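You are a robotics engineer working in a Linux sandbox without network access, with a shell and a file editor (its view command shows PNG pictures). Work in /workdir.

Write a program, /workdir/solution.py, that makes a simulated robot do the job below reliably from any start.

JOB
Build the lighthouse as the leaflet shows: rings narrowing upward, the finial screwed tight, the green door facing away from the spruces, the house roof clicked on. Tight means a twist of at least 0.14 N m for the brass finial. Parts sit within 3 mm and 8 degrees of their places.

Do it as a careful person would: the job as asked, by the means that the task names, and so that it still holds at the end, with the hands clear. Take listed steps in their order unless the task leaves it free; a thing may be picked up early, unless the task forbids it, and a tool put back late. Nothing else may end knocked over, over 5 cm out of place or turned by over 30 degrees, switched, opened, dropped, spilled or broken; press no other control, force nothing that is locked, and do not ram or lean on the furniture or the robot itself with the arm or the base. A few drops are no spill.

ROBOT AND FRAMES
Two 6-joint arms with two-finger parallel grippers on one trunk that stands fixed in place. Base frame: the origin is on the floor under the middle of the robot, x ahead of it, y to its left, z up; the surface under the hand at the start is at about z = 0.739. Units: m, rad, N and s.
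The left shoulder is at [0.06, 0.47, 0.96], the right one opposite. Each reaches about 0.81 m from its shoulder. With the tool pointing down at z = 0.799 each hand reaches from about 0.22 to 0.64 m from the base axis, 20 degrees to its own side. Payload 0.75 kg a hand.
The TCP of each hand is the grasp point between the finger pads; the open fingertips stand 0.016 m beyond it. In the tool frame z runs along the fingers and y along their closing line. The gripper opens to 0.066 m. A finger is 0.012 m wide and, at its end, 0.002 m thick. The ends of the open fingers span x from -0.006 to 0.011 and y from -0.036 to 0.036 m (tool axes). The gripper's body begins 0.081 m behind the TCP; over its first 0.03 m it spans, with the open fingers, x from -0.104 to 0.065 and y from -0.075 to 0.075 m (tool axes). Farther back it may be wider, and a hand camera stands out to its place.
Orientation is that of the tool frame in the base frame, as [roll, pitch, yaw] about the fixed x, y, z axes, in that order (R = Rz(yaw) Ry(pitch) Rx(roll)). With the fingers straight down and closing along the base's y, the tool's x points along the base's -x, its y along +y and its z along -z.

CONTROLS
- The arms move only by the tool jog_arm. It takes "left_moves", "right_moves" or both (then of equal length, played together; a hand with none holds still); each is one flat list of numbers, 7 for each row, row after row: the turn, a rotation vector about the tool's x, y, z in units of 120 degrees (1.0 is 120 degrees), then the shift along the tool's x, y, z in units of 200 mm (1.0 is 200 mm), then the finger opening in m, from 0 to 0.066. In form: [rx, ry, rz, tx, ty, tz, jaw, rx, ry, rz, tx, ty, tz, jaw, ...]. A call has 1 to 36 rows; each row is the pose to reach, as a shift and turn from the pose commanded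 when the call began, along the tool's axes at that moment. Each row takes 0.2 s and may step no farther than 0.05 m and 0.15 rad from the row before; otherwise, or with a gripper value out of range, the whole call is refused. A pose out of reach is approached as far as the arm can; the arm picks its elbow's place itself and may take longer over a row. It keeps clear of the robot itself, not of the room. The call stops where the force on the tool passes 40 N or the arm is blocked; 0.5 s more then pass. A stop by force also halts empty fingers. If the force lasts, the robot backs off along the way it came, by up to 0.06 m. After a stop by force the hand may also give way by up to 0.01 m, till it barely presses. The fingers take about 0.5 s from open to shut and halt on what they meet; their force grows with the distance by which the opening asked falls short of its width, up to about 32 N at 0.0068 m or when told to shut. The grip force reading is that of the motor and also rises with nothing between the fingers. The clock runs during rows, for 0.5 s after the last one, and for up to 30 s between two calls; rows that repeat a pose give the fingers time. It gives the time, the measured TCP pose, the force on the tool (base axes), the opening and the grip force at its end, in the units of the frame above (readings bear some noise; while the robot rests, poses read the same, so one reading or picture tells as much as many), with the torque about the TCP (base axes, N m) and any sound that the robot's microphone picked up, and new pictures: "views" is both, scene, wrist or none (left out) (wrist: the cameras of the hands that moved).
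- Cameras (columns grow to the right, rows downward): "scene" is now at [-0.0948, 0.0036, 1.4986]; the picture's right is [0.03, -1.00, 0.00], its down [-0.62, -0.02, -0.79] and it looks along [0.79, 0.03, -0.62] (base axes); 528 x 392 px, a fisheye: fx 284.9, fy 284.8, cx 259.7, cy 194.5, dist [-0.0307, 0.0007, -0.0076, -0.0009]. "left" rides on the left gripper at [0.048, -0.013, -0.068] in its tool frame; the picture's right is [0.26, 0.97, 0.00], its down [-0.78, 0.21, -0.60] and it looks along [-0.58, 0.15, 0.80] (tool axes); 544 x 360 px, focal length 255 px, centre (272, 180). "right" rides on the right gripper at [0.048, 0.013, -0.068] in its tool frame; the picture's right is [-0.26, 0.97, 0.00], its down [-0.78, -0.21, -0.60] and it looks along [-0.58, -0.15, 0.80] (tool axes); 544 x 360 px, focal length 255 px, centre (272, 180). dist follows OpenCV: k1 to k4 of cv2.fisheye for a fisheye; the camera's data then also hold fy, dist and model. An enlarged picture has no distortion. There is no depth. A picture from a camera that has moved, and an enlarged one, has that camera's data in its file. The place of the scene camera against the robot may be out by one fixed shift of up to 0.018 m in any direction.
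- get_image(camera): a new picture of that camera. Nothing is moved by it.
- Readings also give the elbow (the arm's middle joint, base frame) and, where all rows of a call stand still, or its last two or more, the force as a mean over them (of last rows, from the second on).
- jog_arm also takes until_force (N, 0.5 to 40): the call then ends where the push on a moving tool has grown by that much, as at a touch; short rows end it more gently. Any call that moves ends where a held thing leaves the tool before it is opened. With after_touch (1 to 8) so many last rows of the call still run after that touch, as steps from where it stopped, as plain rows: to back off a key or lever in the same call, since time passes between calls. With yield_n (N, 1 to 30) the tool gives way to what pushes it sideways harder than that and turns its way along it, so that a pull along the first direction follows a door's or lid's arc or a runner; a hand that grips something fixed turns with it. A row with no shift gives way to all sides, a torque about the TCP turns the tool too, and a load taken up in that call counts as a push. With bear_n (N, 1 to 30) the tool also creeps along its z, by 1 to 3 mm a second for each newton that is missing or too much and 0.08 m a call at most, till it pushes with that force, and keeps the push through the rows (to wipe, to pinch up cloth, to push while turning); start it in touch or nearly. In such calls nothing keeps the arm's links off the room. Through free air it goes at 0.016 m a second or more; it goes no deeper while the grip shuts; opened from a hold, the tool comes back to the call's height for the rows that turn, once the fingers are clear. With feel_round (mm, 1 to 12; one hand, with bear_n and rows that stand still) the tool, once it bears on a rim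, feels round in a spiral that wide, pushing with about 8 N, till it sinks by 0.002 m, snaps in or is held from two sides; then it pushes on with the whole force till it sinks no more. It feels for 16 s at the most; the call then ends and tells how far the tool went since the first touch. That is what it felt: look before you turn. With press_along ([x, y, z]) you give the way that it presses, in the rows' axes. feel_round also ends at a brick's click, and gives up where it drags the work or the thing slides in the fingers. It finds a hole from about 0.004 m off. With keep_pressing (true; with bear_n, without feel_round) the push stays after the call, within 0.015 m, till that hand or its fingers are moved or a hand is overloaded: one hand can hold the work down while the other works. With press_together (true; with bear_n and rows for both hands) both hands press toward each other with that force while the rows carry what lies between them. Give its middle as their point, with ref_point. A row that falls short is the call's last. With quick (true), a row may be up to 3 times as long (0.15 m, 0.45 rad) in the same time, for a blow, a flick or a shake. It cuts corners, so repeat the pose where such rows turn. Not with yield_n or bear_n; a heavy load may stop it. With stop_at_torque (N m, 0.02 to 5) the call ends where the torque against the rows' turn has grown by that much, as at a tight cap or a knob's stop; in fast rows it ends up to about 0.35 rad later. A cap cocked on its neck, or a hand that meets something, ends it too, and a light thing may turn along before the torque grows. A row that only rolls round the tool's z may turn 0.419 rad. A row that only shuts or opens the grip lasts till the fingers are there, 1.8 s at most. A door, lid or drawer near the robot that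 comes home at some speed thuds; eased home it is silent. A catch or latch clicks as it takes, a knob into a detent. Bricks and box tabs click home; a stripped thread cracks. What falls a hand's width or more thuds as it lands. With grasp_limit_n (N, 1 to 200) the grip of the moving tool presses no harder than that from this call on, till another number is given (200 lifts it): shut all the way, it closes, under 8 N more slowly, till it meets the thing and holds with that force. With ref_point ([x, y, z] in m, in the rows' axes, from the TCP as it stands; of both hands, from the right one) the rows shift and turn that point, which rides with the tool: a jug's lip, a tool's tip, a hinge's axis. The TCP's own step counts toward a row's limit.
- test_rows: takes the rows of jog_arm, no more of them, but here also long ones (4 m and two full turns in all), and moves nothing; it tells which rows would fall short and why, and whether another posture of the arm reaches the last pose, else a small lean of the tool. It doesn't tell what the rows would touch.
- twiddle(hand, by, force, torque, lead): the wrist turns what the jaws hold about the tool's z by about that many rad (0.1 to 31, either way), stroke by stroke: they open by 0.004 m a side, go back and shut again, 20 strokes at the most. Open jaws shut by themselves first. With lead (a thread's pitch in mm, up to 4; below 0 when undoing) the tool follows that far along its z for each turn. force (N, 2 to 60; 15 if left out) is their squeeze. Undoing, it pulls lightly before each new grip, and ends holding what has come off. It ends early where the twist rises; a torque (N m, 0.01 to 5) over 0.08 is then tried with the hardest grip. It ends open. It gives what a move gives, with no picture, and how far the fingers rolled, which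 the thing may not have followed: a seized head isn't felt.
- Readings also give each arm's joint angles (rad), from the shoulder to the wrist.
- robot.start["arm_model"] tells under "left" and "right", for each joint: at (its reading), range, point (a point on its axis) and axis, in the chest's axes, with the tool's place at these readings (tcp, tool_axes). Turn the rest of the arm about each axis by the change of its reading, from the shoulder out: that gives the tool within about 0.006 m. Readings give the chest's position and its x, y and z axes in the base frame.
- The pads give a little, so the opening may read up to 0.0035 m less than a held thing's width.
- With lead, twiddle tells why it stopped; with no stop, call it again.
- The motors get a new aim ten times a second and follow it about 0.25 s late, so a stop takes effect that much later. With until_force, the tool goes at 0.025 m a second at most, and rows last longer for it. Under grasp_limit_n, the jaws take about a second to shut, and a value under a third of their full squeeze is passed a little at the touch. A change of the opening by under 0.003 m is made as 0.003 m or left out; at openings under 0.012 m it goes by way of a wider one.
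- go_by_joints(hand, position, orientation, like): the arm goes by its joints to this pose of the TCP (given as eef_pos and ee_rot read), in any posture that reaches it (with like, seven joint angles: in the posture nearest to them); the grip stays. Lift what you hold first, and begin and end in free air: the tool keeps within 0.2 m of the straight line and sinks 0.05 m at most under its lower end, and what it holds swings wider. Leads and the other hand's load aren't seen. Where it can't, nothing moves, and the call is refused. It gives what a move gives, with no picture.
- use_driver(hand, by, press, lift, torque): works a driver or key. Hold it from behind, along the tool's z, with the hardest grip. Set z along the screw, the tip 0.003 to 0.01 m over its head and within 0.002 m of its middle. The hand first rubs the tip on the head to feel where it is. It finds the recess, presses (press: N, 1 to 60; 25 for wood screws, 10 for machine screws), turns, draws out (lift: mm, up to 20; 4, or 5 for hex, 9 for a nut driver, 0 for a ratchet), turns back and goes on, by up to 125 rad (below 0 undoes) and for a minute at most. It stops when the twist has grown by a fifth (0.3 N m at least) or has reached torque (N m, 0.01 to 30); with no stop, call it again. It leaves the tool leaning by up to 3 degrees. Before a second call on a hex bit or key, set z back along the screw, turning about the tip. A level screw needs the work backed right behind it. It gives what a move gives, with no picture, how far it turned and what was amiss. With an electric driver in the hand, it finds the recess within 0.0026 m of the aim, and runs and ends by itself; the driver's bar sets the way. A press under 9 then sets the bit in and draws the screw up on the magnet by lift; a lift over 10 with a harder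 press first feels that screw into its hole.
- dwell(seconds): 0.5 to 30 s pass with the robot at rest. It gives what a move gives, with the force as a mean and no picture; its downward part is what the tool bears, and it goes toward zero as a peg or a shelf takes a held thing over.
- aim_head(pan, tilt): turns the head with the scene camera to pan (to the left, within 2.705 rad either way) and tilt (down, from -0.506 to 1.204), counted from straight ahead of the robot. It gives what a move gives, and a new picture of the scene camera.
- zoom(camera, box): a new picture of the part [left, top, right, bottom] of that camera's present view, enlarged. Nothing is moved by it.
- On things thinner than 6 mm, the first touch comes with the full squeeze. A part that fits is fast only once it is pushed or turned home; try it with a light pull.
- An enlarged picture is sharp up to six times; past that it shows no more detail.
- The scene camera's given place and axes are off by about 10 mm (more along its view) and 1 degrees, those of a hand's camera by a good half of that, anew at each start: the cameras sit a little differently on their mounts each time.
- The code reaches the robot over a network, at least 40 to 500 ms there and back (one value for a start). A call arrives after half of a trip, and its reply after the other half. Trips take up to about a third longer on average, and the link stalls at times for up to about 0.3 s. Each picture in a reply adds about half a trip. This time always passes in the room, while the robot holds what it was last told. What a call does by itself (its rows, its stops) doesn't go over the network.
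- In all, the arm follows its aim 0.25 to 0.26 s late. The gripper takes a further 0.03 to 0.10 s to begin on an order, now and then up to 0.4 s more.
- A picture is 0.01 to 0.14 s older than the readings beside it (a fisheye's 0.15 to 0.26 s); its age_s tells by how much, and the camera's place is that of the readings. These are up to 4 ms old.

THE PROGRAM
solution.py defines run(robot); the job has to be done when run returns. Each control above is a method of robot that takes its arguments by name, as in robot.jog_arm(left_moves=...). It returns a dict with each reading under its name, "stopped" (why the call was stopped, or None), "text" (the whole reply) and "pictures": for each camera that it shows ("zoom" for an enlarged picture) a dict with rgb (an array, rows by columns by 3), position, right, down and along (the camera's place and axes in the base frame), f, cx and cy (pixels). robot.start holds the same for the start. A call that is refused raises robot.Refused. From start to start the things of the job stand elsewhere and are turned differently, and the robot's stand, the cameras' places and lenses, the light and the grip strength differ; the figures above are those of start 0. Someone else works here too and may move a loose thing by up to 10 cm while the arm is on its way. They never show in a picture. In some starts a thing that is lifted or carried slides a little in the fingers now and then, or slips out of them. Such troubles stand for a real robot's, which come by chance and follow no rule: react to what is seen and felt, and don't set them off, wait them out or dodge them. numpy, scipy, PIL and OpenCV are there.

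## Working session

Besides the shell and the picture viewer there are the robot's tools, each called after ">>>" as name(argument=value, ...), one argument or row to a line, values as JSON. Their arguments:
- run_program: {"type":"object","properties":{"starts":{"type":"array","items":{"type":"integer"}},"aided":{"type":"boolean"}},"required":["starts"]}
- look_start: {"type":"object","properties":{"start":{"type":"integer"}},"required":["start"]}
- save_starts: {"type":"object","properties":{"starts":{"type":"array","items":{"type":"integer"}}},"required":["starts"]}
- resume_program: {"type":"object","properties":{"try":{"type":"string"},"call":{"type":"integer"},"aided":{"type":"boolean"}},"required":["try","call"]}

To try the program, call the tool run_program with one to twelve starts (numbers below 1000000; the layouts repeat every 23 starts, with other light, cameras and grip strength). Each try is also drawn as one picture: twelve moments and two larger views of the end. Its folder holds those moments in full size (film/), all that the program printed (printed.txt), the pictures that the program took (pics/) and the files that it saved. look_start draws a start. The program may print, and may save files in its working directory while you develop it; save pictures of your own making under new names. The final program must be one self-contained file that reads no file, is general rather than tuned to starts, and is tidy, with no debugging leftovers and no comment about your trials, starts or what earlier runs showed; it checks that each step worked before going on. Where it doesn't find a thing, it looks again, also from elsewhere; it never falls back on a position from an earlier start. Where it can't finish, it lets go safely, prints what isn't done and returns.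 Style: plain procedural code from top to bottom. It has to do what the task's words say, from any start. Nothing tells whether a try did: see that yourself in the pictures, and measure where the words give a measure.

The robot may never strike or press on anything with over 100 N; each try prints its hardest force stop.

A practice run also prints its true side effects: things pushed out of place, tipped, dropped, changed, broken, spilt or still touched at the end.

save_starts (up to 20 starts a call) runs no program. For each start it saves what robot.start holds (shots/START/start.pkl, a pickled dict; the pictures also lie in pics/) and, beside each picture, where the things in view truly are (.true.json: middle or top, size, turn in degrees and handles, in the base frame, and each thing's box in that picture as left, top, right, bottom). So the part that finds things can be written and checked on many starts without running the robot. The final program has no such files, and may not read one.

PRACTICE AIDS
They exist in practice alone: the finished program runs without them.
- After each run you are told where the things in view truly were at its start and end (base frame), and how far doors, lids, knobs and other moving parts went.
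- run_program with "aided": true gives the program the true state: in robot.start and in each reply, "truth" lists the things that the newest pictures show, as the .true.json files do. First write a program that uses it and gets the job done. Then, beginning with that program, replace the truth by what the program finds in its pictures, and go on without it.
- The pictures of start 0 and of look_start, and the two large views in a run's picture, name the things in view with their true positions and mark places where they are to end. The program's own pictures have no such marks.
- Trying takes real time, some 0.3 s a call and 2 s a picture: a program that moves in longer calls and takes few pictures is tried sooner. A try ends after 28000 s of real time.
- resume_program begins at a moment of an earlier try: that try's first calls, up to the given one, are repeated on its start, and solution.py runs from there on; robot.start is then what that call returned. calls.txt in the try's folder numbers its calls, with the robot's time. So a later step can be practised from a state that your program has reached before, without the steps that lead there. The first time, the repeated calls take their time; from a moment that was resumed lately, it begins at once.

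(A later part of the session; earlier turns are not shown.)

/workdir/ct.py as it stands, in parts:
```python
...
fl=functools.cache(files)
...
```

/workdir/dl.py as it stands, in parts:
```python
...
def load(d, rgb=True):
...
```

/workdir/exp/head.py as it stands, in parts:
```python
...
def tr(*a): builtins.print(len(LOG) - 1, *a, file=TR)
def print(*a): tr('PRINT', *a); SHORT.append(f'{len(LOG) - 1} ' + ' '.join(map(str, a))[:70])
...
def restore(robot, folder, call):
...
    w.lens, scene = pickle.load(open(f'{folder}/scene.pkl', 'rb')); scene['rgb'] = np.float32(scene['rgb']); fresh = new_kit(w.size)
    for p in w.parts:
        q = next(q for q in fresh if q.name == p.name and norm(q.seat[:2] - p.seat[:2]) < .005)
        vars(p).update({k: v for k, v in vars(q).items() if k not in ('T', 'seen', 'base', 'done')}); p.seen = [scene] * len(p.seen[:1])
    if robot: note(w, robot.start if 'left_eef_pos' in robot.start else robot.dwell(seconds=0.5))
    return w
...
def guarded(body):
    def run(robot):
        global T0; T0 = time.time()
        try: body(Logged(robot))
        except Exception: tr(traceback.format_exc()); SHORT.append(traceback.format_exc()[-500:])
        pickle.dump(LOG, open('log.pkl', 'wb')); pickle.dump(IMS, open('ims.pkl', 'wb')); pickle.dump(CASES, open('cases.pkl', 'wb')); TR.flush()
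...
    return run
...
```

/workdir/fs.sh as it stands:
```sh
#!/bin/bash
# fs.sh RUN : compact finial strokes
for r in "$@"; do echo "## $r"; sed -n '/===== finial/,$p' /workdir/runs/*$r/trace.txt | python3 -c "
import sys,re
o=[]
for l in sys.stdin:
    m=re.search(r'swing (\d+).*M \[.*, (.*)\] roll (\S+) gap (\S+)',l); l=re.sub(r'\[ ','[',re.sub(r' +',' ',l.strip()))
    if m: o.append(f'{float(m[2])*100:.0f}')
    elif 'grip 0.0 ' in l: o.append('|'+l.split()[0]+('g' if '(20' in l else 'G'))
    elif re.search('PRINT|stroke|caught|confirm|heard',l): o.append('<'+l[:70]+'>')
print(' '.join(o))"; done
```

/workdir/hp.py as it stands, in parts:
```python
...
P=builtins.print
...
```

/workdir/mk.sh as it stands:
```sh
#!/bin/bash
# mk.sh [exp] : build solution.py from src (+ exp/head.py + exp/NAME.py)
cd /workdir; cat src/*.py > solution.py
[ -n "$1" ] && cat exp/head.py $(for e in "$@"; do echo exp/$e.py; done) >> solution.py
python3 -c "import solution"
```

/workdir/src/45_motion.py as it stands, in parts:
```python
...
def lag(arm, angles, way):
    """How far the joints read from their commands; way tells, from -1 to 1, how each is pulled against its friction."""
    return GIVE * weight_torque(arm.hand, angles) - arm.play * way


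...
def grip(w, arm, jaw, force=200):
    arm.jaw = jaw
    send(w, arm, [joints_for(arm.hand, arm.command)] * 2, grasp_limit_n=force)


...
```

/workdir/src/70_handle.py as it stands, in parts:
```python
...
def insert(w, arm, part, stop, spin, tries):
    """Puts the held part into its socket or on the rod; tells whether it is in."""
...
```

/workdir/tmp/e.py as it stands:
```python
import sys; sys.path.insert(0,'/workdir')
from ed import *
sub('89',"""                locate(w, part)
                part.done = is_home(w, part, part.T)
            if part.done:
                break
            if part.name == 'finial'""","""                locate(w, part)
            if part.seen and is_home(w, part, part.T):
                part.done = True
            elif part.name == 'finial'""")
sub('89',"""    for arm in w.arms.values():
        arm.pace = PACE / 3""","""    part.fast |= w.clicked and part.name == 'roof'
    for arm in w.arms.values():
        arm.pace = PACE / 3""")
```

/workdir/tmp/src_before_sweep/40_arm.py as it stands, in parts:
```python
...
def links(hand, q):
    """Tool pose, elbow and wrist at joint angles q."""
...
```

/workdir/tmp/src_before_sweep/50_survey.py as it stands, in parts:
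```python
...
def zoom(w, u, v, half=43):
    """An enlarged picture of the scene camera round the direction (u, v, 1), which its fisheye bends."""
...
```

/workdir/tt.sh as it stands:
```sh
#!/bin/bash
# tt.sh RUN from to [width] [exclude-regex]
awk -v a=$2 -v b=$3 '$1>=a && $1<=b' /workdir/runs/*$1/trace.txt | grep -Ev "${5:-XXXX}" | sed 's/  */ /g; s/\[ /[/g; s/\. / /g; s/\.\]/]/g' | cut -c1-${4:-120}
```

```bash
cd /workdir && cat src/42_room.py; sed -n 1,71p src/40_arm.py | grep -v "^$" | head -48
```

```text
# ---------------------------------------------------------------- keeping clear of things

NO_LOAD = np.zeros((0, 4))


def surface(V, F, spacing):
    """Points spread evenly over triangles, and the triangle of each."""
    a, b, c = V[F].transpose(1, 0, 2)
    area = np.cumsum(norm(cross(b - a, c - a), axis=1)) / 2
    k = np.arange(0.5, area[-1] / spacing ** 2)
    face = np.searchsorted(area, k * spacing ** 2)
    u = np.sqrt(1 - (area[face] - k * spacing ** 2) / np.diff(area, prepend=0)[face])[:, None]
    v = (k * 0.618034 % 1)[:, None]
    return a[face] * (1 - u) + u * (b[face] * (1 - v) + c[face] * v), face


def shell(V, spacing):
    """Points on the convex hull of corners."""
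    hull = ConvexHull(V, qhull_options='QJ')
    return np.concatenate([V[hull.vertices], surface(V, hull.simplices, spacing)[0]])


def gripper_balls(hand, gap):
    """Centres and radii of balls that fill the gripper, in the tool's frame."""
    balls = []
    for z in (15, 12.5, 9, 5.5, 1.5, -3.5, -10, -18, -28, -42, -58):
        t = (16 - z) / 58.6
        r = np.clip(10.6 * t, 1.2, 11)
        across = np.linspace(-1.3 - 19.8 * t + r, max(8.9 + 11.8 * t, 42 * t - 21) - r, 4)
        balls += [(x, side * (gap / 2 / MM + 5 * t + r), z, r) for x in across for side in (-1, 1)]
    balls += [(x, y, -86, 17) for x in (-9, 7) for y in range(-63, 64, 18)]
    balls += [(x, y, -116, 22) for x in range(-95, 0, 22) for y in (-8, 8)]
    balls += [(52, -14 * SIDE[hand], -75, 19), (30, -10 * SIDE[hand], -85, 15), (-5, 0, -160, 42)]
    return np.array(balls) * MM


def furniture(w):
    """Points on the ledge, the leaflet and the mats."""
    return np.concatenate([apply(w.ledge, surface(LEDGE['V'], LEDGE['F'], 2 * MM)[0]), shell(leaflet_mesh(*w.leaflet)['V'], 5 * MM),
                           *(apply(T, surface(PAD['V'], PAD['F'][PAD['N'][:, 2] > -0.5], 2 * MM)[0]) for T in w.mats)])


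def obstacles(w, without=None):
    clouds = [apply(part.T, part.shell) for part in w.parts if part is not without and part.T is not None]
    return cKDTree(np.concatenate([w.furniture, *clouds]))


def clearance(w, room, hand, q, gap, load=NO_LOAD, enough=0.03):
    """For each row of joint angles, how far arm, gripper and load keep from the table and the obstacles in room."""
    T, elbow, wrist = links(hand, q)
    balls = np.concatenate([gripper_balls(hand, gap), load])
    along = np.linspace(0, 1, 9)[:, None]
    centres = np.concatenate([balls[:, :3] @ T[:, :3, :3].transpose(0, 2, 1) + T[:, None, :3, 3],
                              wrist[:, None] * (1 - along) + elbow[:, None] * along], 1)
    radii = np.append(balls[:, 3], [0.045] * len(along))
    trunk = np.maximum(centres[..., 0] - 0.17, centres[..., 2] - 0.82)
    free = np.minimum((np.minimum(centres[..., 2] - w.table, trunk) - radii).min(1), enough)
    for low, high in ((0, 0.005), (0.005, 0.012), (0.012, 0.025), (0.025, 0.05)):
        some = (radii >= low) & (radii < high)
        distances = room.query(centres[:, some], distance_upper_bound=radii[some].max() + enough)[0]
        free = np.minimum(free, (distances - radii[some]).min(1))
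    return free


def spaced(hand, knots, step, ease=False):
    """Joint angles along straight stretches between knots, about step (m, or a third of a rad) apart."""
    knots = np.array(knots)
    t = np.linspace(0, len(knots) - 1, 20 * len(knots) - 19)
    fine = np.stack([np.interp(t, range(len(knots)), column) for column in knots.T], 1)
    moves = np.diff(links(hand, fine)[0], axis=0)
    lengths = np.max([norm(moves[:, :3, 3], axis=1), norm(moves[:, :3, :3], axis=(1, 2)) / 4.3,
                      np.abs(np.diff(fine, axis=0)).max(1) / 5], 0)
    run = np.concatenate([[0], np.cumsum(lengths + 1e-9)])
    at = np.linspace(0, 1, int(run[-1] / step) + 2)
    if ease:
        at = np.convolve(np.pad(at, 3, 'edge'), np.ones(4) / 4, 'valid')
    return np.stack([np.interp(at * run[-1], run, column) for column in fine.T], 1)


def withdrawn(hand, q, up, back):
    """Joint angles with the tool raised and drawn toward the shoulder."""
    T = links(hand, q)[0]
    return np.clip(joints_for(hand, shifted(T, up * Z - back * about(2, q[0])[:, 0])), LOWEST, HIGHEST)


def route(w, room, arm, goal):
    """Knots of a way to the joint angles goal that keeps well clear of everything, or else of the roomiest way."""
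    best = (-np.inf,)
    for up, back in sorted(itertools.product((0, 0.04, 0.1, 0.18, 0.28), (0, 0.06, 0.14, 0.24)), key=sum):
        first, last = withdrawn(arm.hand, arm.q, up, back), withdrawn(arm.hand, goal, up, back)
        for via in ([last], [first], [first, last]) if up + back else ([],):
            path = spaced(arm.hand, [arm.q, *via, goal], 0.015)
            free = clearance(w, room, arm.hand, path, max(arm.gap, arm.jaw), arm.load)
            widening = np.arange(len(path)) * 2.5 * MM - 2 * MM
            spare = (free - np.minimum(0.028, np.minimum(free[0] + widening, free[-1] + widening[::-1]))).min()
            if spare > best[0]:
                best = spare, [*via, goal]
            if spare > 0:
                return best[1]
    return best[1]


# ---------------------------------------------------------------- the arms' geometry
HANDS = ('left', 'right')
SIDE = dict(left=1, right=-1)
SHOULDER = {hand: np.array([0.06, 0.47 * SIDE[hand], 0.96]) for hand in HANDS}
UPPER_ARM, CRANK, FOREARM, HAND_LENGTH = 0.30585, 0.19596, 0.3, 0.1997
WRIST_TO_TOOL = np.array([[0., 0, 1], [0, 1, 0], [-1, 0, 0]])
DOWN = np.diag([-1., 1, -1])
LOWEST = np.array([-2.9, -1.7, 0.55, -2.9, 0.22, -2.9])
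HIGHEST = np.array([2.9, 1.2, 2.7, 2.9, 2.1, 2.9])
WIDE = 0.066
def about(axis, angle):
    """Rotations about coordinate axis 0, 1 or 2."""
    i, j = (axis + 1) % 3, (axis + 2) % 3
    R = np.zeros(np.shape(angle) + (3, 3))
    R[..., axis, axis] = 1
    R[..., i, i] = R[..., j, j] = np.cos(angle)
    R[..., j, i] = np.sin(angle)
    R[..., i, j] = -R[..., j, i]
    return R
def tool(p, heading, lean=0.0, roll=0.0):
    """Tool pose at p whose fingers lean from straight down toward a heading."""
    return pose(about(2, heading) @ about(1, -lean) @ DOWN @ about(2, roll), p)
def links(hand, q):
    """Tool pose, elbow and wrist at joint angles q."""
    q = np.moveaxis(q, -1, 0)
    waist = about(2, q[0])
    elbow = SHOULDER[hand] + UPPER_ARM * (waist @ about(1, q[1] + CRANK))[..., 2]
    forearm = waist @ about(1, q[1] + q[2] - np.pi / 2)
    wrist = elbow + FOREARM * forearm[..., 0]
    R = forearm @ about(0, q[3]) @ about(1, q[4]) @ about(0, q[5])
    return pose(R @ WRIST_TO_TOOL, wrist + HAND_LENGTH * R[..., 0]), elbow, wrist
def joints_for(hand, T):
    """Joint angles for tool poses; beyond reach, the arm comes out stretched."""
    x, y, z = np.moveaxis(T[..., :3, 3] - HAND_LENGTH * T[..., :3, 2] - SHOULDER[hand], -1, 0)
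    span = np.clip(np.sqrt(x * x + y * y + z * z), 0.1, UPPER_ARM + FOREARM - 1e-6)
    rise = np.arctan2(np.hypot(x, y), z) - np.arccos((UPPER_ARM ** 2 + span ** 2 - FOREARM ** 2) / (2 * UPPER_ARM * span))
    bend = np.arccos((span ** 2 - UPPER_ARM ** 2 - FOREARM ** 2) / (2 * UPPER_ARM * FOREARM))
    waist = np.arctan2(y, x)
    M = about(1, np.pi / 2 - rise - bend) @ about(2, -waist) @ T[..., :3, :3] @ WRIST_TO_TOOL.T
    return np.stack([waist, rise - CRANK, bend + CRANK, np.arctan2(M[..., 1, 0], -M[..., 2, 0]),
                     np.arccos(np.clip(M[..., 0, 0], -1, 1)), np.arctan2(M[..., 0, 1], M[..., 0, 2])], -1)
def leeway(q):
    """How far (rad) joint angles are from the nearest limit."""
    return np.minimum(q - LOWEST, HIGHEST - q).min(-1)
def jacobian(hand, q, point=(0, 0, 0)):
    """How a point of the tool moves with each joint."""
    T = links(hand, q + 1e-6 * np.eye(7, 6))[0]
    P = T[:, :3, :3] @ point + T[:, :3, 3]
```

```bash
cd /workdir && python3 cp.py 031_start42 3 520 184 194 198 213 215 241 >/dev/null; python3 - <<'E'
import sys; sys.path.insert(0,'/workdir')
from ct import *
F,L=fl('031_start42')
for i in (184,194,198,201,205,213,215,229,241):
    P(i,[(t['name'],np.round(t['centre'],4).tolist(),t['yaw'],t['tilt'],t.get('size')) for t in L[i][2].get('truth') or [] if t['name'] in ('granite ledge','fog bell')], [x for x in L[i][2]['text'].split('\n') if 'heard' in x])
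for i in range(190,200): P(i,L[i][0],L[i][2].get('time_s'),[x for x in L[i][2]['text'].split('\n') if 'heard' in x])
E
```

```text
184 [('granite ledge', [0.39, -0.014, 0.85], 138.0, 0, [0.248, 0.171, 0.219])] []
194 [('granite ledge', [0.39, -0.014, 0.85], 138.0, 0, [0.248, 0.171, 0.219])] []
198 [('granite ledge', [0.381, -0.028, 0.852], 135.0, 2, [0.248, 0.171, 0.219])] []
201 [('granite ledge', [0.365, -0.05, 0.852], 120.0, 1, [0.248, 0.171, 0.219])] []
205 [('granite ledge', [0.362, -0.052, 0.852], 118.0, 1, [0.248, 0.171, 0.219])] []
213 [('granite ledge', [0.316, -0.095, 0.853], 84.0, 2, [0.248, 0.171, 0.219])] []
215 [('granite ledge', [0.278, -0.105, 0.855], 63.0, 3, [0.248, 0.171, 0.219])] []
229 [('granite ledge', [0.256, -0.098, 0.854], 45.0, 2, [0.248, 0.171, 0.219])] []
241 [('granite ledge', [0.256, -0.091, 0.853], 43.0, 2, [0.248, 0.171, 0.219])] []
190 jog_arm 459.9 []
191 jog_arm 461.5 []
192 jog_arm 463.1 []
193 jog_arm 464.7 []
194 get_image None []
195 jog_arm 466.7 []
196 jog_arm 468.1 []
197 jog_arm 471.3 []
198 get_image None []
199 jog_arm 479.9 []
```

View /workdir/tmp/a.png

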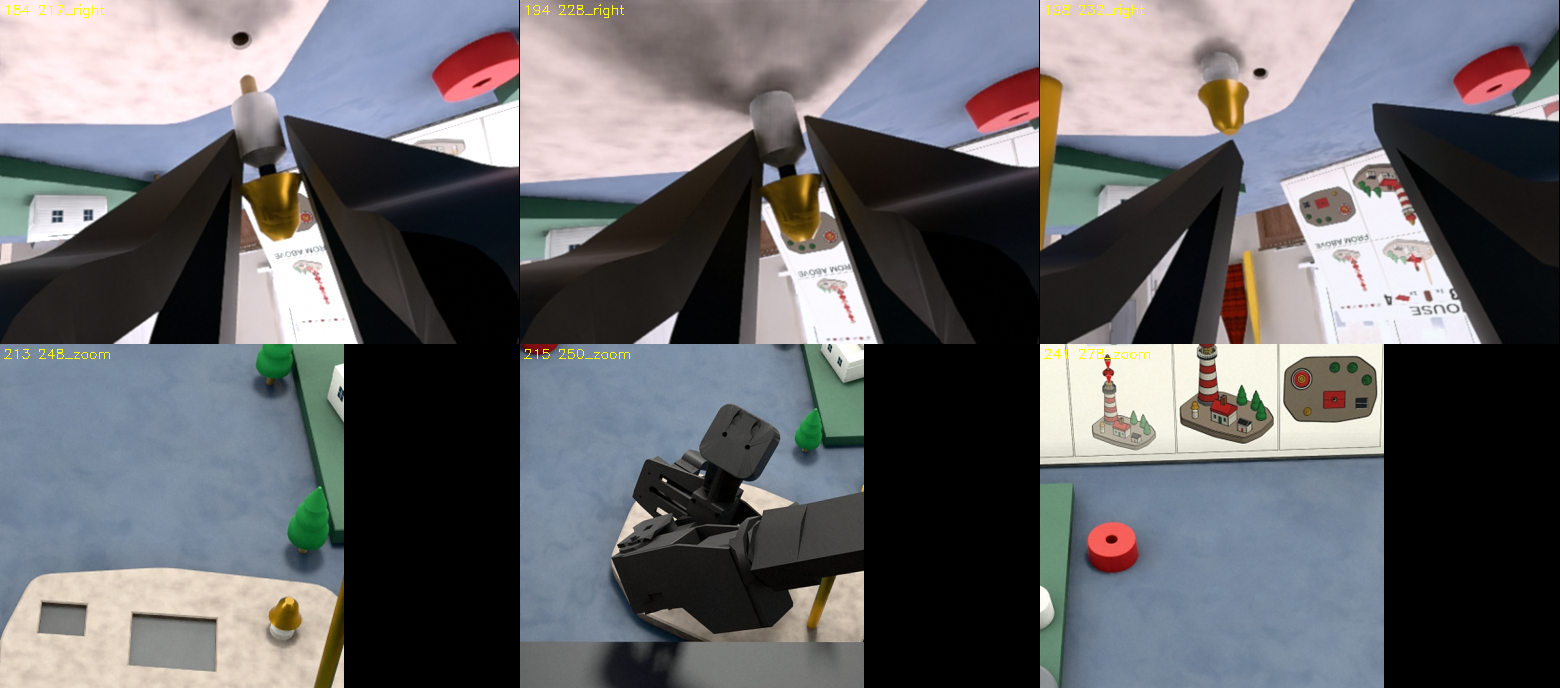

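```bash
cd /workdir; ./tt.sh 031_start35 86 117 170 | grep -v "saved\|plan\|found"; ./tt.sh 031_start35 1122 1160 190 | grep -v saved; ./fs.sh 031_start35 031_start38 | cut -c1-900; cat exp/fin3.py; grep -n "def restore" -A14 exp/head.py | cut -c1-220
```

```text
86 tow right [-270 -30 0] [0 -0 -69.1] over 3.50>0.00
93 grip 0.0 () gap 8.6 off [-2 0 0] F [-2.6 -3 2.2]
94 ~ jog_arm stopped in row 33 (right hand): the held thing left the tool; the commanded pose is now the measured one
94 PRINT bell post: stopped in row 33 (right hand): the held thing left the tool; the commanded pose is now the measured one
96 let go [0 0 0] rot [0 0 0] F [-1.1 -1.6 0.5] M [0.11, 0.05, 0.05] roll -0.029 gap 0.0 grip 25.7
98 grip 0.066 () gap 65.8 off [-0.5 0.4 -0 ] F [0.1 0.5 -2 ]
100 ~ jog_arm stopped in row 26 (right hand): the force on the tool passed its limit at 40 N (the readings are from after the stop); the commanded pose is now the measure
100 PRINT right arm: stopped in row 26 (right hand): the force on the tool passed its limit at 40 N (the readings are from after the stop); the commanded pose is now the 
116 PRINT ledge moved 200.4
116 towed off by [169.5 -107.2 -0 ] [-0 0 45.6] [0.777, 0.505]
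116 tow right [-150 90 -0] [0 0 -52.9] over 0.73>0.00
1122 straddle [-0 -0 0.7] in tool [2.8 -0.8 20.7]
1123 grip 0.0 (20,) gap 19.7 off [0.8 0 -0.7] F [-2.7 -4.2 -0.3]
1125 swing 270 [0.4 -0.6 0.1] rot [-0.1 0.3 -0.3] F [2.8 4.6 1.6] M [-0.04, 0.03, 0.03] roll 0.030 gap 19.7 grip 18.7
1126 swing 15 [0.4 -0.6 -0 ] rot [-0.1 -0.2 -0.5] F [3.6 1.8 0.3] M [0.06, 0.06, 0.01] roll 0.010 gap 19.7 grip 18.7
1127 swing 15 [0.2 -0.5 0 ] rot [-0.3 -0.2 -0.1] F [4.5 5.8 1.6] M [-0.09, 0.02, -0.02] roll -0.020 gap 19.7 grip 18.5
1129 grip 0.036 () gap 35.7 off [-0.1 0.2 -0.1] F [0.6 0.5 -0.5]
1131 swing -300 [-1.5 0.1 0.1] rot [-0.2 -0 -0.2] F [2.5 5.3 0.9] M [-0.07, 0.07, 0.01] roll 0.011 gap 35.7 grip 0.0
1131 twist 0.03 turns 5.8 3978s
1132 seat [-0.1 0.1 0.5] [0 -0.1 -0 ] [(0, 0.0), (166, 0.87), (177, 0.68)]
1132 straddle [-0 -0 0.5] in tool [4.6 -0.2 19.9]
1133 grip 0.0 (20,) gap 19.5 off [-1.7 -0.4 0.2] F [2.5 4.2 0.3]
1134 ~ jog_arm stopped in row 29 (right hand): the held thing left the tool; the commanded pose is now the measured one
1134 PRINT finial: stopped in row 29 (right hand): the held thing left the tool; the commanded pose is now the measured one
1136 let go [0 0 0] rot [0 0 -0] F [1.5 1.6 0.8] M [-0.06, 0.1, 0.0] roll 0.001 gap 0.0 grip 25.9
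1138 grip 0.052 () gap 51.8 off [0.2 -0.3 0 ] F [-0.3 -0 -1.9]
1154 PRINT ledge moved 49.6
1154 --- try 3 finial
1154 sits True [0 0 0] [0 -0 0]
1154 stroke right lean 0 angle 300 [0.94, 0.33, 1.46, 0.0, 1.34, -2.46]
1157 seat [-0.9 -0.1 0.6] [-0 -0 0] [(0, 0.0), (152, 0.8), (159, 0.69)]
1158 straddle [0 -0 0.6] in tool [3.6 0.3 18.8]
1159 grip 0.0 (20,) gap 19.8 off [-0.4 -0.2 1.9] F [0.2 -0.5 3.5]
## 031_start35
|988G <1007 caught False []> <1018 caught False []> <1030 caught False []> <1049 caught True []> <1054 stroke right lean 0 angle 300 [0.94, 0.36, 1.42, 0.0, 1.36, -2.47> |1058g 1 2 3 |1069g 1 4 1 |1079g 4 6 5 |1090g 6 2 4 |1102g 4 0 2 |1112g -1 6 4 |1123g 3 1 -2 |1133g <1134 PRINT finial: stopped in row 29 (right hand): the held thing left> <1154 PRINT ledge moved 49.6> <1154 stroke right lean 0 angle 300 [0.94, 0.33, 1.46, 0.0, 1.34, -2.46> |1159g 13 4 14 |1170g 11 10 15 |1180g 14 11 15 28 30 <1197 confirm True [0.68, 0.73]> <1209 PRINT The lighthouse is built.>
## 031_start38
|793G <811 caught False []> <823 caught True []> <826 ~ jog_arm heard: thud> <827 stroke right lean 0 angle 300 [1.06, 0.61, 0.95, 0.0, 1.58, -2.6]> |832g <832 PRINT finial: it is not on the stud> |864G <880 caught True []> <884 stroke right lean 0 angle 300 [1.06, 0.61, 0.95, 0.0, 1.58, -2.6]> |891g 3 0 5 |901g 3 2 0 |911g 5 4 3 |922g 3 5 4 |935g 4 4 3 |948g -1 2 2 |960g 8 14 8 <965 PRINT finial: stopped in row 2 (right hand): the held thing left t> <975 PRINT ledge moved 14.5> <975 stroke right lean 0 angle 300 [1.08, 0.61, 0.95, 0.0, 1.58, -2.58]> |982g <983 PRINT finial: stopped in row 17 (right hand): the held thing left > <993 PRINT ledge moved 3.1> <993 stroke right lean 0 angle 300 [1.08, 0.61, 0.96, 0.0, 1.57, -2.58]> |1000g 22 12 16 |1010g 22 17 12 24 33 <1027 confirm True [0.64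, 0.64]> <1039 PRINT The lighthouse is built.>
def again(robot, run, call, hand):
    w = restore(robot, '/workdir/runs/' + run, call); arm = w.arms[hand]
    arm.way = np.zeros(6); arm.command = links(hand, arm.angles - lag(arm, arm.angles, arm.way))[0]; arm.aim = arm.q
    return w, arm
def body(robot):
    w, arm = again(robot, '021_start1', 998, 'left'); part = w.parts[-1]
    arm, T, angle = stroke_for(w, part); arm.jaw = arm.release = 0.036
    move(w, arm, shifted(T, 0.008 * Z))
    for k in range(4):
        U = straddle(w, arm, part, T); grip(w, arm, 0.0); arm.aim = arm.q; top = 0
        for j in range(15):
            swing(w, arm, part.T[:3, 3], 10 * DEG, 0.1 * MM, 0.015); top = max(top, arm.torque @ arm.tcp[:3, 2] / arm.tcp[2, 2])
            if top > 0.26: break
        end_stroke(w, arm, part, U)
        if top > 0.26: break
    straddle(w, arm, part, T)
CAP[:2] = 420, 700
run = guarded(body)
34:def restore(robot, folder, call):
35-    w = SimpleNamespace(**pickle.load(open(f'{folder}/w{call}.pkl', 'rb')), robot=robot); vars(w).setdefault('turns', 0); vars(w).setdefault('tows', 0); w.furniture = furniture(w)
36-    w.lens, scene = pickle.load(open(f'{folder}/scene.pkl', 'rb')); scene['rgb'] = np.float32(scene['rgb']); fresh = new_kit(w.size)
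37-    for p in w.parts:
38-        q = next(q for q in fresh if q.name == p.name and norm(q.seat[:2] - p.seat[:2]) < .005)
39-        vars(p).update({k: v for k, v in vars(q).items() if k not in ('T', 'seen', 'base', 'done')}); p.seen = [scene] * len(p.seen[:1])
40-    if robot: note(w, robot.start if 'left_eef_pos' in robot.start else robot.dwell(seconds=0.5))
41-    return w
42-def auto(robot):
43-    import glob; now = robot.dwell(seconds=0.5)
44-    for d in sorted(glob.glob('/workdir/runs/0[1-9]*') + glob.glob('/workdir/runs/[1-9]*'))[::-1]:
45-        if os.path.exists(d + '/scene.pkl') and os.path.exists(d + '/log.pkl'):
46-            L = pickle.load(open(d + '/log.pkl', 'rb'))
47-            for k in sorted(int(f.split('/w')[-1][:-4]) for f in glob.glob(d + '/w[0-9]*.pkl')):
48-                r = next(l[2] for l in L[k::-1] + [(0, 0, now)] if 'time_s' in l[2])
```

```bash
cd /workdir && awk '/===== finial/{f=1} f' runs/031_start38/trace.txt | awk '$1<=834' | cut -c1-150 | tail -42;  ./tt.sh 031_start38 960 1000 190 | grep -v saved
```

```text
787 plan finial 1.4  g0.3r-8>-8G0
793 grip 0.0 () gap 20.0 off [ 0.  -0.2  0.5] F [-0.7 -0.4  1. ]
794   on 15.0 [  48.7 -255.1 -194.5] lag 0.3 F [ 0.7  0.3 -2.9]
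795   on 25.0 [  48.9 -255.1 -168.6] lag 1.2 F [-0.6 -0.5 -3.4]
797 inhand [-1.3 -0.2 -0.5] [ 0.6 -1.1 -0.1] 0.84
797 seat [-0.   1.1  1.4] [-0.   0.  -0.2] [(20, 0.7), (132, 0.88), (133, 0.68)]
799 inhand [-0.  -0.   0.1] [ 0.5  0.  -0.1] 0.83
799 seat [-0.2  1.1  1.2] [-0.1  0.1 -0.2] [(19, 0.69), (180, 0.82), (138, 0.71)]
799 enter q [1.06, 0.53, 1.0, -0.0, 1.5, 0.06] give 1.01
802   appr [ 1.8 -0.7  0.1] aim [0. 0.] rot [-0.1 -0.3 -0.2] F [3.  5.5 0.4]
803   on -2.0 [ 0.9 -0.7 -1. ] lag -1.4 F [2.9 6.3 1.1]
804   on -2.0 [ 1.6 -0.1 -1.5] lag 0.1 F [2.4 4.6 3.9]
805   on 0.0 [-0.3 -0.8 -1.4] lag 0.2 F [-1.4 -2.  -0.5]
806   on -2.0 [ 1.  -0.1 -1.5] lag 2.1 F [1.  3.7 3.5]
808   on 0.0 [-1.9  1.6 -1.1] lag 0.4 F [1.3 1.4 0.7]
809   on 0.0 [ 5.1 -2.4 -1.2] lag 0.2 F [0.4 1.1 0.8]
810   on 0.0 [-1.   1.5 -1.3] lag 0.1 F [-0.1 -1.3 -1.7]
811   on 0.0 [ 1.7 -0.2 -1.4] lag 0.1 F [-1.  -0.7 -1.1]
811 caught False []
814   appr [-0.   1.2  0.7] aim [-0.4  1.1] rot [-0.1  0.   0. ] F [3.5 6.8 0.8]
815   on -2.0 [-0.4  0.6 -1.4] lag -1.9 F [3.  5.9 1.8]
816   on -2.0 [-0.2  0.9 -1.4] lag 0.2 F [3.2 5.5 3. ]
817   on 0.0 [-1.9  1.1 -1.3] lag 0.3 F [ 0.2  0.2 -0.6]
818   on -2.0 [-1.5  1.  -1.4] lag 2.2 F [2.8 5.5 5.1]
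820   on 0.0 [-1.2  1.2 -1.4] lag 0.0 F [4.5 3.4 5.4]
821   on 0.0 [ 2.1 -1.  -1.3] lag 0.2 F [0.3 0.2 0.3]
822   on 0.0 [ 0.2  0.1 -1.3] lag 0.2 F [4.  0.  4.7]
823   on 0.0 [-1.4  1.2 -1.5] lag -0.1 F [-0.2  1.4 -2.1]
823 caught True []
824   on -2.0 [-1.3  1.2 -1.5] lag 2.0 F [1.1 0.5 7.2]
824 let go [0.2 0.2 2. ] rot [ 0.3 -0.1  0.1] F [1.1 0.5 7.2] M [0.01, -0.01, -0.01] roll -0.009 gap 20.0 grip 32.9
826    ~ jog_arm heard: thud
826 grip 0.04913656466226995 () gap 48.9 off [-0.2 -0.5  0.6] F [1.9 3.  0.9]
827 --- try 2 finial
827 sits True [0. 0. 0.] [ 0. -0. 45.]
827 saved
827 stroke right lean 0 angle 300 [1.06, 0.61, 0.95, 0.0, 1.58, -2.6]
829 seat [0.1 1.6 0.9] [ 0.   0.1 -0. ] [(0, 0.0), (133, 0.85), (202, 0.69)]
831 straddle [-0.  -0.   0.8] in tool [ 3.5 -0.4 20.3]
832 grip 0.0 (20,) gap 5.2 off [-0.5 -0.4  0.5] F [-1.4 -1.8  0.4]
832 PRINT finial: it is not on the stud
834 let go [-0.6  0.1 -0.5] rot [-0.1 -0.  -0. ] F [-1.2 -0.7  2. ] M [-0.03, 0.04, -0.01] roll -0.010 gap 5.2 grip 20.2
960 grip 0.0 (20,) gap 19.8 off [-0.5 0 0.2] F [-2.5 -4.5 -0.7]
962 swing 270 [2.5 -4.1 0.1] rot [-0.6 0 0.1] F [5.2 4.6 1.4] M [-0.07, 0.03, 0.08] roll 0.081 gap 20.0 grip 19.7
963 swing 15 [1 -5.6 0.3] rot [-0.6 0.2 0.4] F [0 -4 0.1] M [-0.02, -0.05, 0.14] roll 0.139 gap 19.0 grip 18.9
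964 swing 15 [-1.9 -4.5 0.6] rot [-0.7 0.4 0.1] F [-0.6 -1 1.5] M [-0.05, 0.03, 0.08] roll 0.080 gap 17.4 grip 19.5
965 ~ jog_arm stopped in row 2 (right hand): the held thing left the tool; the commanded pose is now the measured one
965 PRINT finial: stopped in row 2 (right hand): the held thing left the tool; the commanded pose is now the measured one
967 let go [0.2 -0.7 0.4] rot [0 0.1 -0 ] F [-0.2 -0.1 0.6] M [-0.08, 0.01, 0.0] roll -0.001 gap 0.0 grip 25.8
969 grip 0.052 () gap 51.5 off [0.2 0.6 -0.6] F [1 2.1 -0.9]
975 PRINT ledge moved 14.5
975 --- try 5 finial
975 sits True [0 0 -0] [0 0 0]
975 stroke right lean 0 angle 300 [1.08, 0.61, 0.95, 0.0, 1.58, -2.58]
978 seat [0.3 1.7 0.9] [-0 0.1 -0.1] [(0, 0.0), (130, 0.86), (211, 0.68)]
981 straddle [-0 -0 0.9] in tool [3.7 -1.1 19.6]
982 grip 0.0 (20,) gap 20.3 off [-0.2 -0.3 -2.7] F [1.5 4.8 -0.1]
983 ~ jog_arm stopped in row 17 (right hand): the held thing left the tool; the commanded pose is now the measured one
983 PRINT finial: stopped in row 17 (right hand): the held thing left the tool; the commanded pose is now the measured one
985 let go [-3.9 2.2 -0.1] rot [0.2 0.4 0.4] F [-2 2.4 -0.2] M [0.17, 0.01, -0.03] roll -0.030 gap 0.0 grip 26.1
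987 grip 0.052 () gap 51.7 off [0.8 -0.3 -1.2] F [0.6 2.7 -1.2]
993 PRINT ledge moved 3.1
993 --- try 6 finial
993 sits True [0 0 0] [0 0 0]
993 stroke right lean 0 angle 300 [1.08, 0.61, 0.96, 0.0, 1.57, -2.58]
996 seat [0.2 1.8 0.9] [-0 0.1 -0 ] [(0, 0.0), (133, 0.85), (207, 0.68)]
999 straddle [0 0 0.8] in tool [3.4 0.9 20.9]
1000 grip 0.0 (20,) gap 20.3 off [0.8 -0.7 -1.1] F [-1.9 -3.5 0.3]
```

```bash
cd /workdir && cat > exp/bell1.py <<'E'
def body(robot):
    L = pickle.load(open('/workdir/runs/031_start42/log.pkl', 'rb'))
    for k in (195, 196, 197):
        r = robot.jog_arm(**L[k][1], views='wrist')
        print(k, r['right_eef_pos'], r['right_contact_force'], [(t['centre'], t['yaw'], t['tilt']) for t in r['truth'] if t['name'] in ('granite ledge', 'fog bell')])
run = guarded(body)
E
./mk.sh bell1; sed -n 190,200p runs/031_start42/calls.txt | cut -c1-120; sed -n 120,140p exp/head.py | cut -c1-200
```

```text
190 459.9 s jog_arm
191 461.5 s jog_arm
192 463.1 s jog_arm
193 464.7 s jog_arm
194 465.0 s get_image
195 466.7 s jog_arm
196 468.1 s jog_arm
197 471.3 s jog_arm
198 471.6 s get_image
199 479.9 s jog_arm
200 481.0 s go_by_joints
                          parts=[dict(T=p.T, done=p.done, fast=p.fast, missed=list(p.missed), seen=[s.get('call') for s in p.seen]) for p in w.parts],
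                          held={h: x.held for h, x in w.arms.items()}))
    wrap(name, f)
for _n in ('inspect', 'look_in_hand', 'confirm', 'locate', 'take'): snap(_n)
wrap('scene_picture', None, lambda r, b, *a: r.update(call=len(LOG) - 1))
def guarded(body):
    def run(robot):
        global T0; T0 = time.time()
        try: body(Logged(robot))
        except Exception: tr(traceback.format_exc()); SHORT.append(traceback.format_exc()[-500:])
        pickle.dump(LOG, open('log.pkl', 'wb')); pickle.dump(IMS, open('ims.pkl', 'wb')); pickle.dump(CASES, open('cases.pkl', 'wb')); TR.flush()
        import resource; builtins.print(f'{len(LOG)} calls {time.time() - T0:.0f}s cpu {time.process_time():.0f}s {resource.getrusage(0).ru_maxrss // 1024}MB;', '; '.join(SHORT)[-900:])
    return run
run = guarded(run)
```

>>> resume_program(
  try="031_start42",
  call=194,
  aided=true,
)

```text
start 42: the program ran to its end; ended at 471 s after 3 calls; force stops 0; side effects: none; picture: runs/032_start42/film.png
truly, at the start (base frame, m): granite ledge middle [0.523, -0.04, 0.85], turned -174.0 degrees; tower plinth middle [0.422, 0.166, 0.762], turned -111.0 degrees; large red ring middle [0.548, 0.265, 0.768], turned -88.0 degrees; large white ring middle [0.393, 0.405, 0.751], turned 11.0 degrees; medium red ring middle [0.599, 0.107, 0.751], turned 152.0 degrees; medium white ring middle [0.453, 0.269, 0.768], turned -54.0 degrees; small red ring middle [0.607, 0.345, 0.768], turned 102.0 degrees; small white ring middle [0.511, 0.17, 0.768], turned -176.0 degrees; railed gallery middle [0.545, 0.345, 0.768], turned -88.0 degrees; amber lens middle [0.38, -0.253, 0.752], turned 73.0 degrees; lantern window middle [0.424, -0.342, 0.754], turned -45.0 degrees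; lantern dome middle [0.612, 0.226, 0.768], turned 154.0 degrees; keeper house middle [0.547, -0.249, 0.775], turned 20.0 degrees; brick chimney middle [0.453, -0.285, 0.774], turned -106.0 degrees; oil shed middle [0.633, -0.46, 0.759], turned 13.0 degrees; toy spruce middle [0.598, -0.185, 0.776], turned 25.0 degrees
truly, at the end (base frame, m): granite ledge middle [0.397, -0.012, 0.85], turned 135.0 degrees; tower plinth middle [0.422, 0.166, 0.762], turned -111.0 degrees; large red ring middle [0.548, 0.265, 0.768], turned -88.0 degrees; large white ring middle [0.393, 0.405, 0.751], turned 11.0 degrees; medium red ring middle [0.599, 0.107, 0.751], turned 152.0 degrees; medium white ring middle [0.453, 0.269, 0.768], turned -54.0 degrees; small red ring middle [0.607, 0.345, 0.768], turned 102.0 degrees; small white ring middle [0.511, 0.17, 0.768], turned -176.0 degrees; railed gallery middle [0.545, 0.345, 0.768], turned -88.0 degrees; amber lens middle [0.38, -0.253, 0.752], turned 73.0 degrees; lantern dome middle [0.612, 0.226, 0.768], turned 154.0 degrees; keeper house middle [0.547, -0.249, 0.775], turned 20.0 degrees; oil shed middle [0.633, -0.46, 0.759], turned 13.0 degrees; toy spruce middle [0.598, -0.185, 0.776], turned 25.0 degrees; toy spruce middle [0.435, -0.189, 0.776], turned -57.0 degrees; toy spruce middle [0.667, -0.345, 0.782], turned -88.0 degrees
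4 calls 12s cpu 1s 152MB; 1 195 [0.4626, -0.0015, 0.7875] [-3.8, -6.7, -0.7] [([0.39, -0.014, 0.85; 2 196 [0.4643, 0.0009, 0.7914] [-2.2, -4.2, 0.0] [([0.389, -0.014, 0.85]; 3 197 [0.4353, 0.0038, 0.827] [3.9, 5.3, -1.4] [([0.396, -0.012, 0.85],
```

```bash
cd /workdir; cat runs/032_start42/trace.txt | cut -c1-200; ls runs/032_start42/pics | tail -8; python3 - <<'E'
import cv2,glob,numpy as np
fs=sorted(glob.glob('/workdir/runs/032_start42/pics/*right.png'))[-3:]
cv2.imwrite('/workdir/tmp/a.png',np.hstack([cv2.resize(cv2.imread(f)[0:280,130:400],None,fx=1.9,fy=1.9) for f in fs]))
E
```

```text
1 PRINT 195 [0.4626, -0.0015, 0.7875] [-3.8, -6.7, -0.7] [([0.39, -0.014, 0.85], 138.0, 0)]
2 PRINT 196 [0.4643, 0.0009, 0.7914] [-2.2, -4.2, 0.0] [([0.389, -0.014, 0.85], 138.0, 0)]
3 PRINT 197 [0.4353, 0.0038, 0.827] [3.9, 5.3, -1.4] [([0.396, -0.012, 0.85], 135.0, 0)]
229_right.json
229_right.png
230_right.json
230_right.png
231_right.json
231_right.png
232_right.json
232_right.png
```

View /workdir/tmp/a.png

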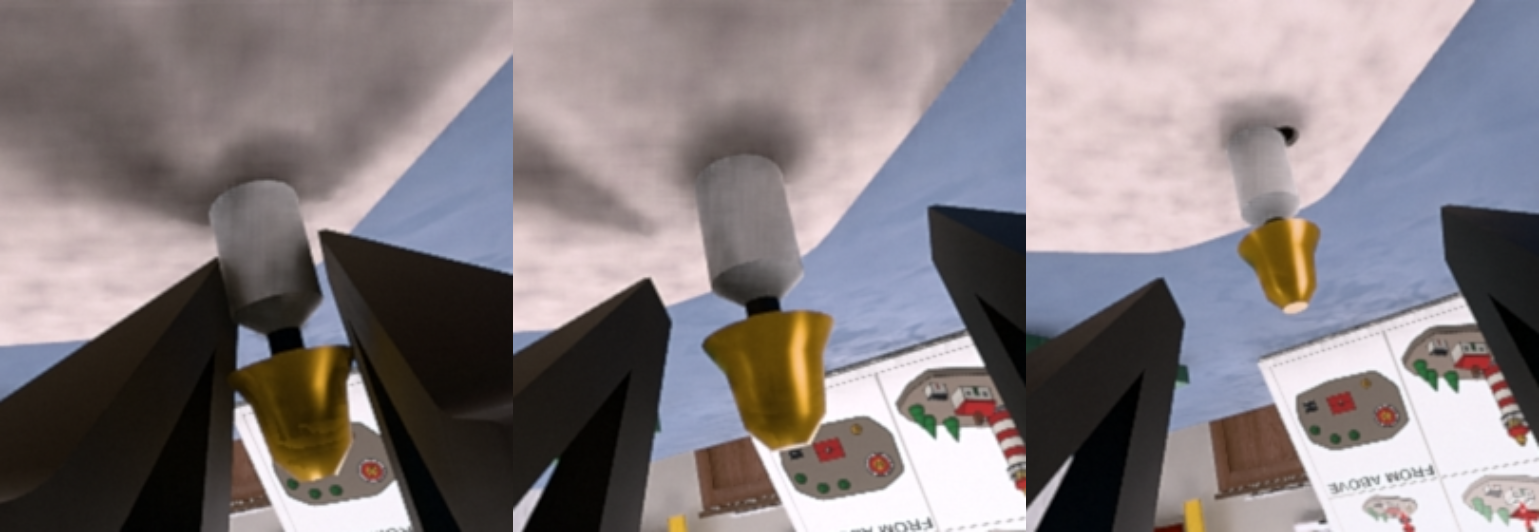

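```bash
cd /workdir && cat > exp/bell1.py <<'E'
def body(robot):
    L = pickle.load(open('/workdir/runs/031_start42/log.pkl', 'rb'))
    def show(k, r): tr(k, r.get('right_eef_pos'), r.get('right_contact_force'), [(t['centre'], t['yaw'], t['tilt']) for t in r['truth'] if t['name'] in ('granite ledge', 'fog bell')])
    for k in (195, 196):
        show(k, robot.jog_arm(**L[k][1], views='wrist'))
    for k in range(4):
        robot.dwell(seconds=1.5); show('d', robot.get_image(camera='right'))
    show('z', robot.zoom(camera='scene', box=[210, 130, 330, 250]))
run = guarded(body)
E
./mk.sh bell1
```

```text
(no output)
```

>>> resume_program(
  try="031_start42",
  call=194,
  aided=true,
)

```text
start 42: the program ran to its end; ended at 479 s after 11 calls; force stops 0; side effects: none; picture: runs/033_start42/film.png
truly, at the start (base frame, m): granite ledge middle [0.523, -0.04, 0.85], turned -174.0 degrees; tower plinth middle [0.422, 0.166, 0.762], turned -111.0 degrees; large red ring middle [0.548, 0.265, 0.768], turned -88.0 degrees; large white ring middle [0.393, 0.405, 0.751], turned 11.0 degrees; medium red ring middle [0.599, 0.107, 0.751], turned 152.0 degrees; medium white ring middle [0.453, 0.269, 0.768], turned -54.0 degrees; small red ring middle [0.607, 0.345, 0.768], turned 102.0 degrees; small white ring middle [0.511, 0.17, 0.768], turned -176.0 degrees; railed gallery middle [0.545, 0.345, 0.768], turned -88.0 degrees; amber lens middle [0.38, -0.253, 0.752], turned 73.0 degrees; lantern window middle [0.424, -0.342, 0.754], turned -45.0 degrees; lantern dome middle [0.612, 0.226, 0.768], turned 154.0 degrees; keeper house middle [0.547, -0.249, 0.775], turned 20.0 degrees; brick chimney middle [0.453, -0.285, 0.774],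 turned -106.0 degrees; oil shed middle [0.633, -0.46, 0.759], turned 13.0 degrees; toy spruce middle [0.598, -0.185, 0.776], turned 25.0 degrees
truly, at the end (base frame, m): granite ledge middle [0.404, -0.011, 0.85], turned 133.0 degrees; tower plinth middle [0.422, 0.166, 0.762], turned -111.0 degrees; large red ring middle [0.548, 0.265, 0.768], turned -88.0 degrees; large white ring middle [0.393, 0.405, 0.751], turned 11.0 degrees; medium red ring middle [0.599, 0.107, 0.751], turned 152.0 degrees; medium white ring middle [0.453, 0.269, 0.768], turned -54.0 degrees; small red ring middle [0.607, 0.345, 0.768], turned 102.0 degrees; small white ring middle [0.511, 0.17, 0.768], turned -176.0 degrees; railed gallery middle [0.545, 0.345, 0.768], turned -88.0 degrees; amber lens middle [0.38, -0.253, 0.752], turned 73.0 degrees; lantern dome middle [0.612, 0.226, 0.768], turned 154.0 degrees; keeper house middle [0.547, -0.249, 0.775], turned 20.0 degrees; oil shed middle [0.633, -0.46, 0.759], turned 13.0 degrees; toy spruce middle [0.598, -0.185, 0.776], turned 25.0 degrees; toy spruce middle [0.435, -0.189, 0.776], turned -57.0 degrees; toy spruce middle [0.667, -0.345, 0.782], turned -88.0 degrees
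12 calls 29s cpu 1s 152MB;
```

```bash
cd /workdir && cat runs/033_start42/trace.txt | cut -c1-200; python3 - <<'E'
import cv2,glob,numpy as np
fs=sorted(glob.glob('/workdir/runs/033_start42/pics/*right.png'))[-6:]
ims=[cv2.resize(cv2.imread(f)[30:280,170:370],None,fx=1.3,fy=1.3) for f in fs]
z=cv2.imread(sorted(glob.glob('/workdir/runs/033_start42/pics/*zoom.png'))[-1]); top=np.hstack(ims); z=cv2.resize(z,(600,600)); bot=np.zeros((600,top.shape[1],3),np.uint8); bot[:,:600]=z; f=cv2.imread(fs[-1]); bot[:540,620:620+816]=cv2.resize(f,None,fx=1.5,fy=1.5)
cv2.imwrite('/workdir/tmp/a.png',np.vstack([top,bot]))
E
```

```text
1 195 [0.4626, -0.0014, 0.7872] [-3.8, -6.2, -0.2] [([0.39, -0.014, 0.85], 138.0, 0), ([0.473, -0.013, 0.78], 78.0, 2)]
2 196 [0.4642, 0.0011, 0.7915] [-2.0, -4.2, -0.1] [([0.389, -0.014, 0.85], 138.0, 0), ([0.471, -0.014, 0.779], 74.0, 0)]
4 d None None [([0.394, -0.013, 0.85], 136.0, 0), ([0.473, -0.023, 0.779], -11.0, 0)]
6 d None None [([0.398, -0.013, 0.85], 135.0, 0), ([0.477, -0.023, 0.779], -6.0, 0)]
8 d None None [([0.401, -0.012, 0.85], 134.0, 0), ([0.48, -0.025, 0.779], -7.0, 0)]
10 d None None [([0.403, -0.012, 0.85], 133.0, 0), ([0.482, -0.025, 0.779], -4.0, 0)]
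11 z None None [([0.403, -0.012, 0.85], 134.0, 0)]
```

View /workdir/tmp/a.png

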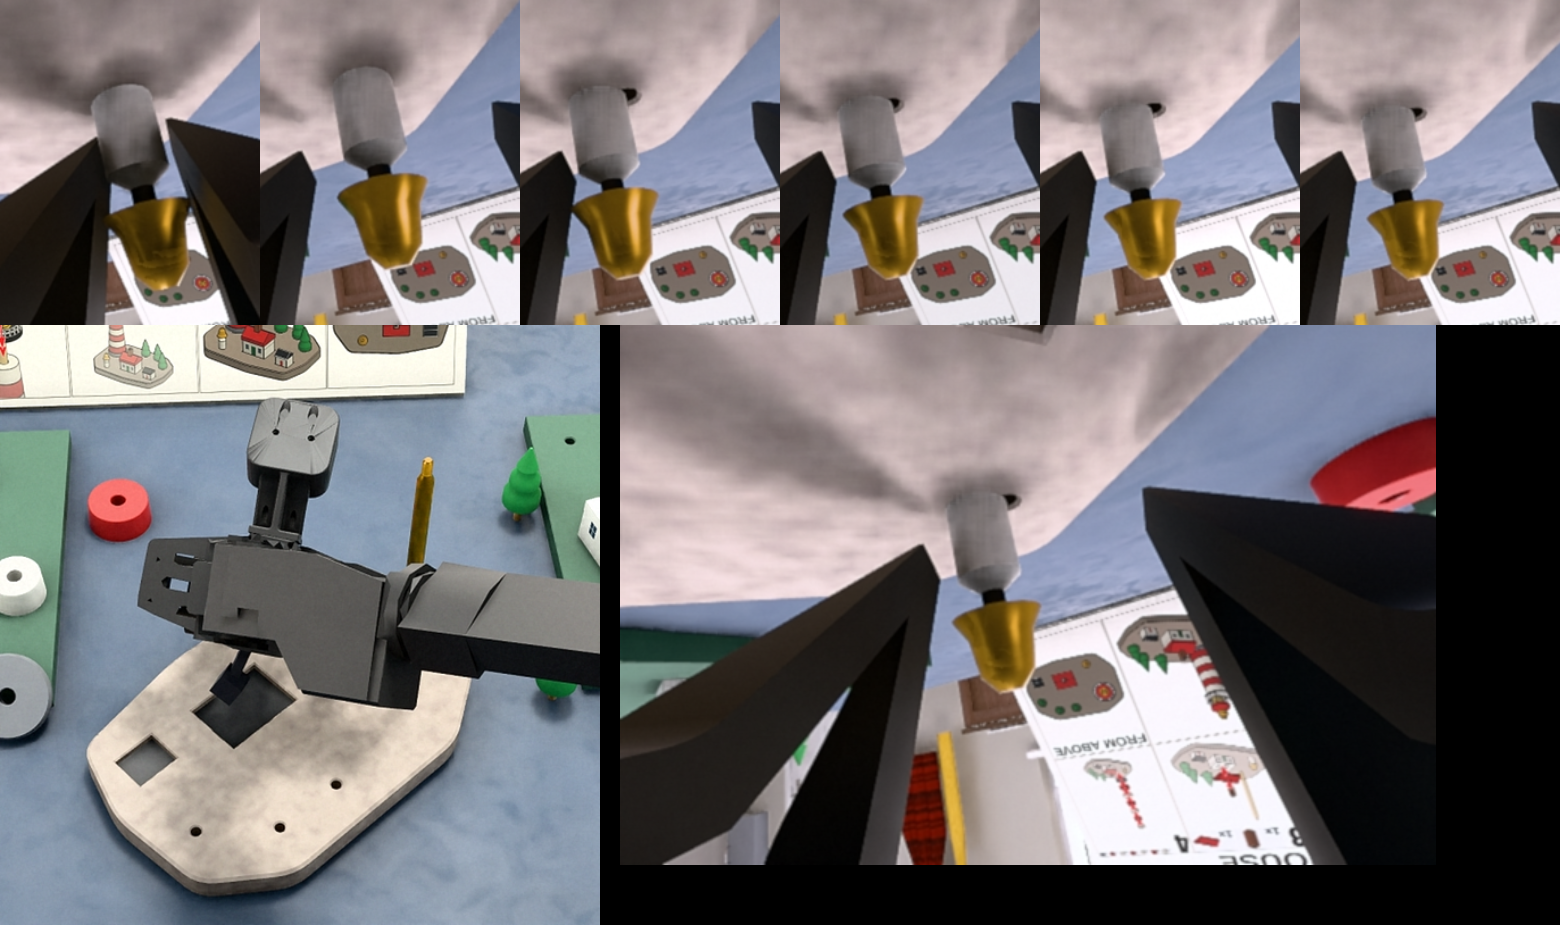

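```bash
cd /workdir && cat > exp/bell1.py <<'E'
def again(robot, run, call, hand):
    w = restore(robot, '/workdir/runs/' + run, call); arm = w.arms[hand]
    arm.way = np.zeros(6); arm.command = links(hand, arm.angles - lag(arm, arm.angles, arm.way))[0]; arm.aim = arm.q
    return w, arm
def body(robot):
    L = pickle.load(open('/workdir/runs/031_start42/log.pkl', 'rb'))
    def show(k):
        r = robot.get_image(camera='right'); tr('SHOW', k, [(t['centre'], t['yaw'], t['tilt']) for t in r['truth'] if t['name'] in ('granite ledge', 'fog bell')])
    robot.jog_arm(**L[195][1]); robot.start = {}
    w, arm = again(robot, '031_start42', 168, 'right'); arm.jaw = 0.0
    exec(open('/workdir/tmp/variant.py').read())
    grip(w, arm, 0.048); show('open')
    for k in range(3):
        robot.dwell(seconds=2); show('d')
run = guarded(body)
E
echo "onward(w, arm, [0.003 * Z]); show('up')" > tmp/variant.py; ./mk.sh bell1; sed -n 8,18p exp/head.py | cut -c1-160
```

```text
def print(*a): tr('PRINT', *a); SHORT.append(f'{len(LOG) - 1} ' + ' '.join(map(str, a))[:70])
def extra(r):
    return ' | '.join(l for l in r['text'].split('\n') if not l.startswith(('time_s', 'left_', 'right_', 'left joints', 'right joints', 'chest', 'head pan', 'ta
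class Logged:
    def __init__(s, robot):
        s.r = robot; s.start = robot.start; s.Refused = robot.Refused; LOG.append(('start', {}, s.slim(robot.start), 0))
    def slim(s, r):
        r = dict(r); r['pictures'] = {c: {k: v for k, v in p.items() if k != 'rgb'} for c, p in r.get('pictures', {}).items()}; return r
    def __getattr__(s, name):
        def f(**kw):
            t = time.time()
```

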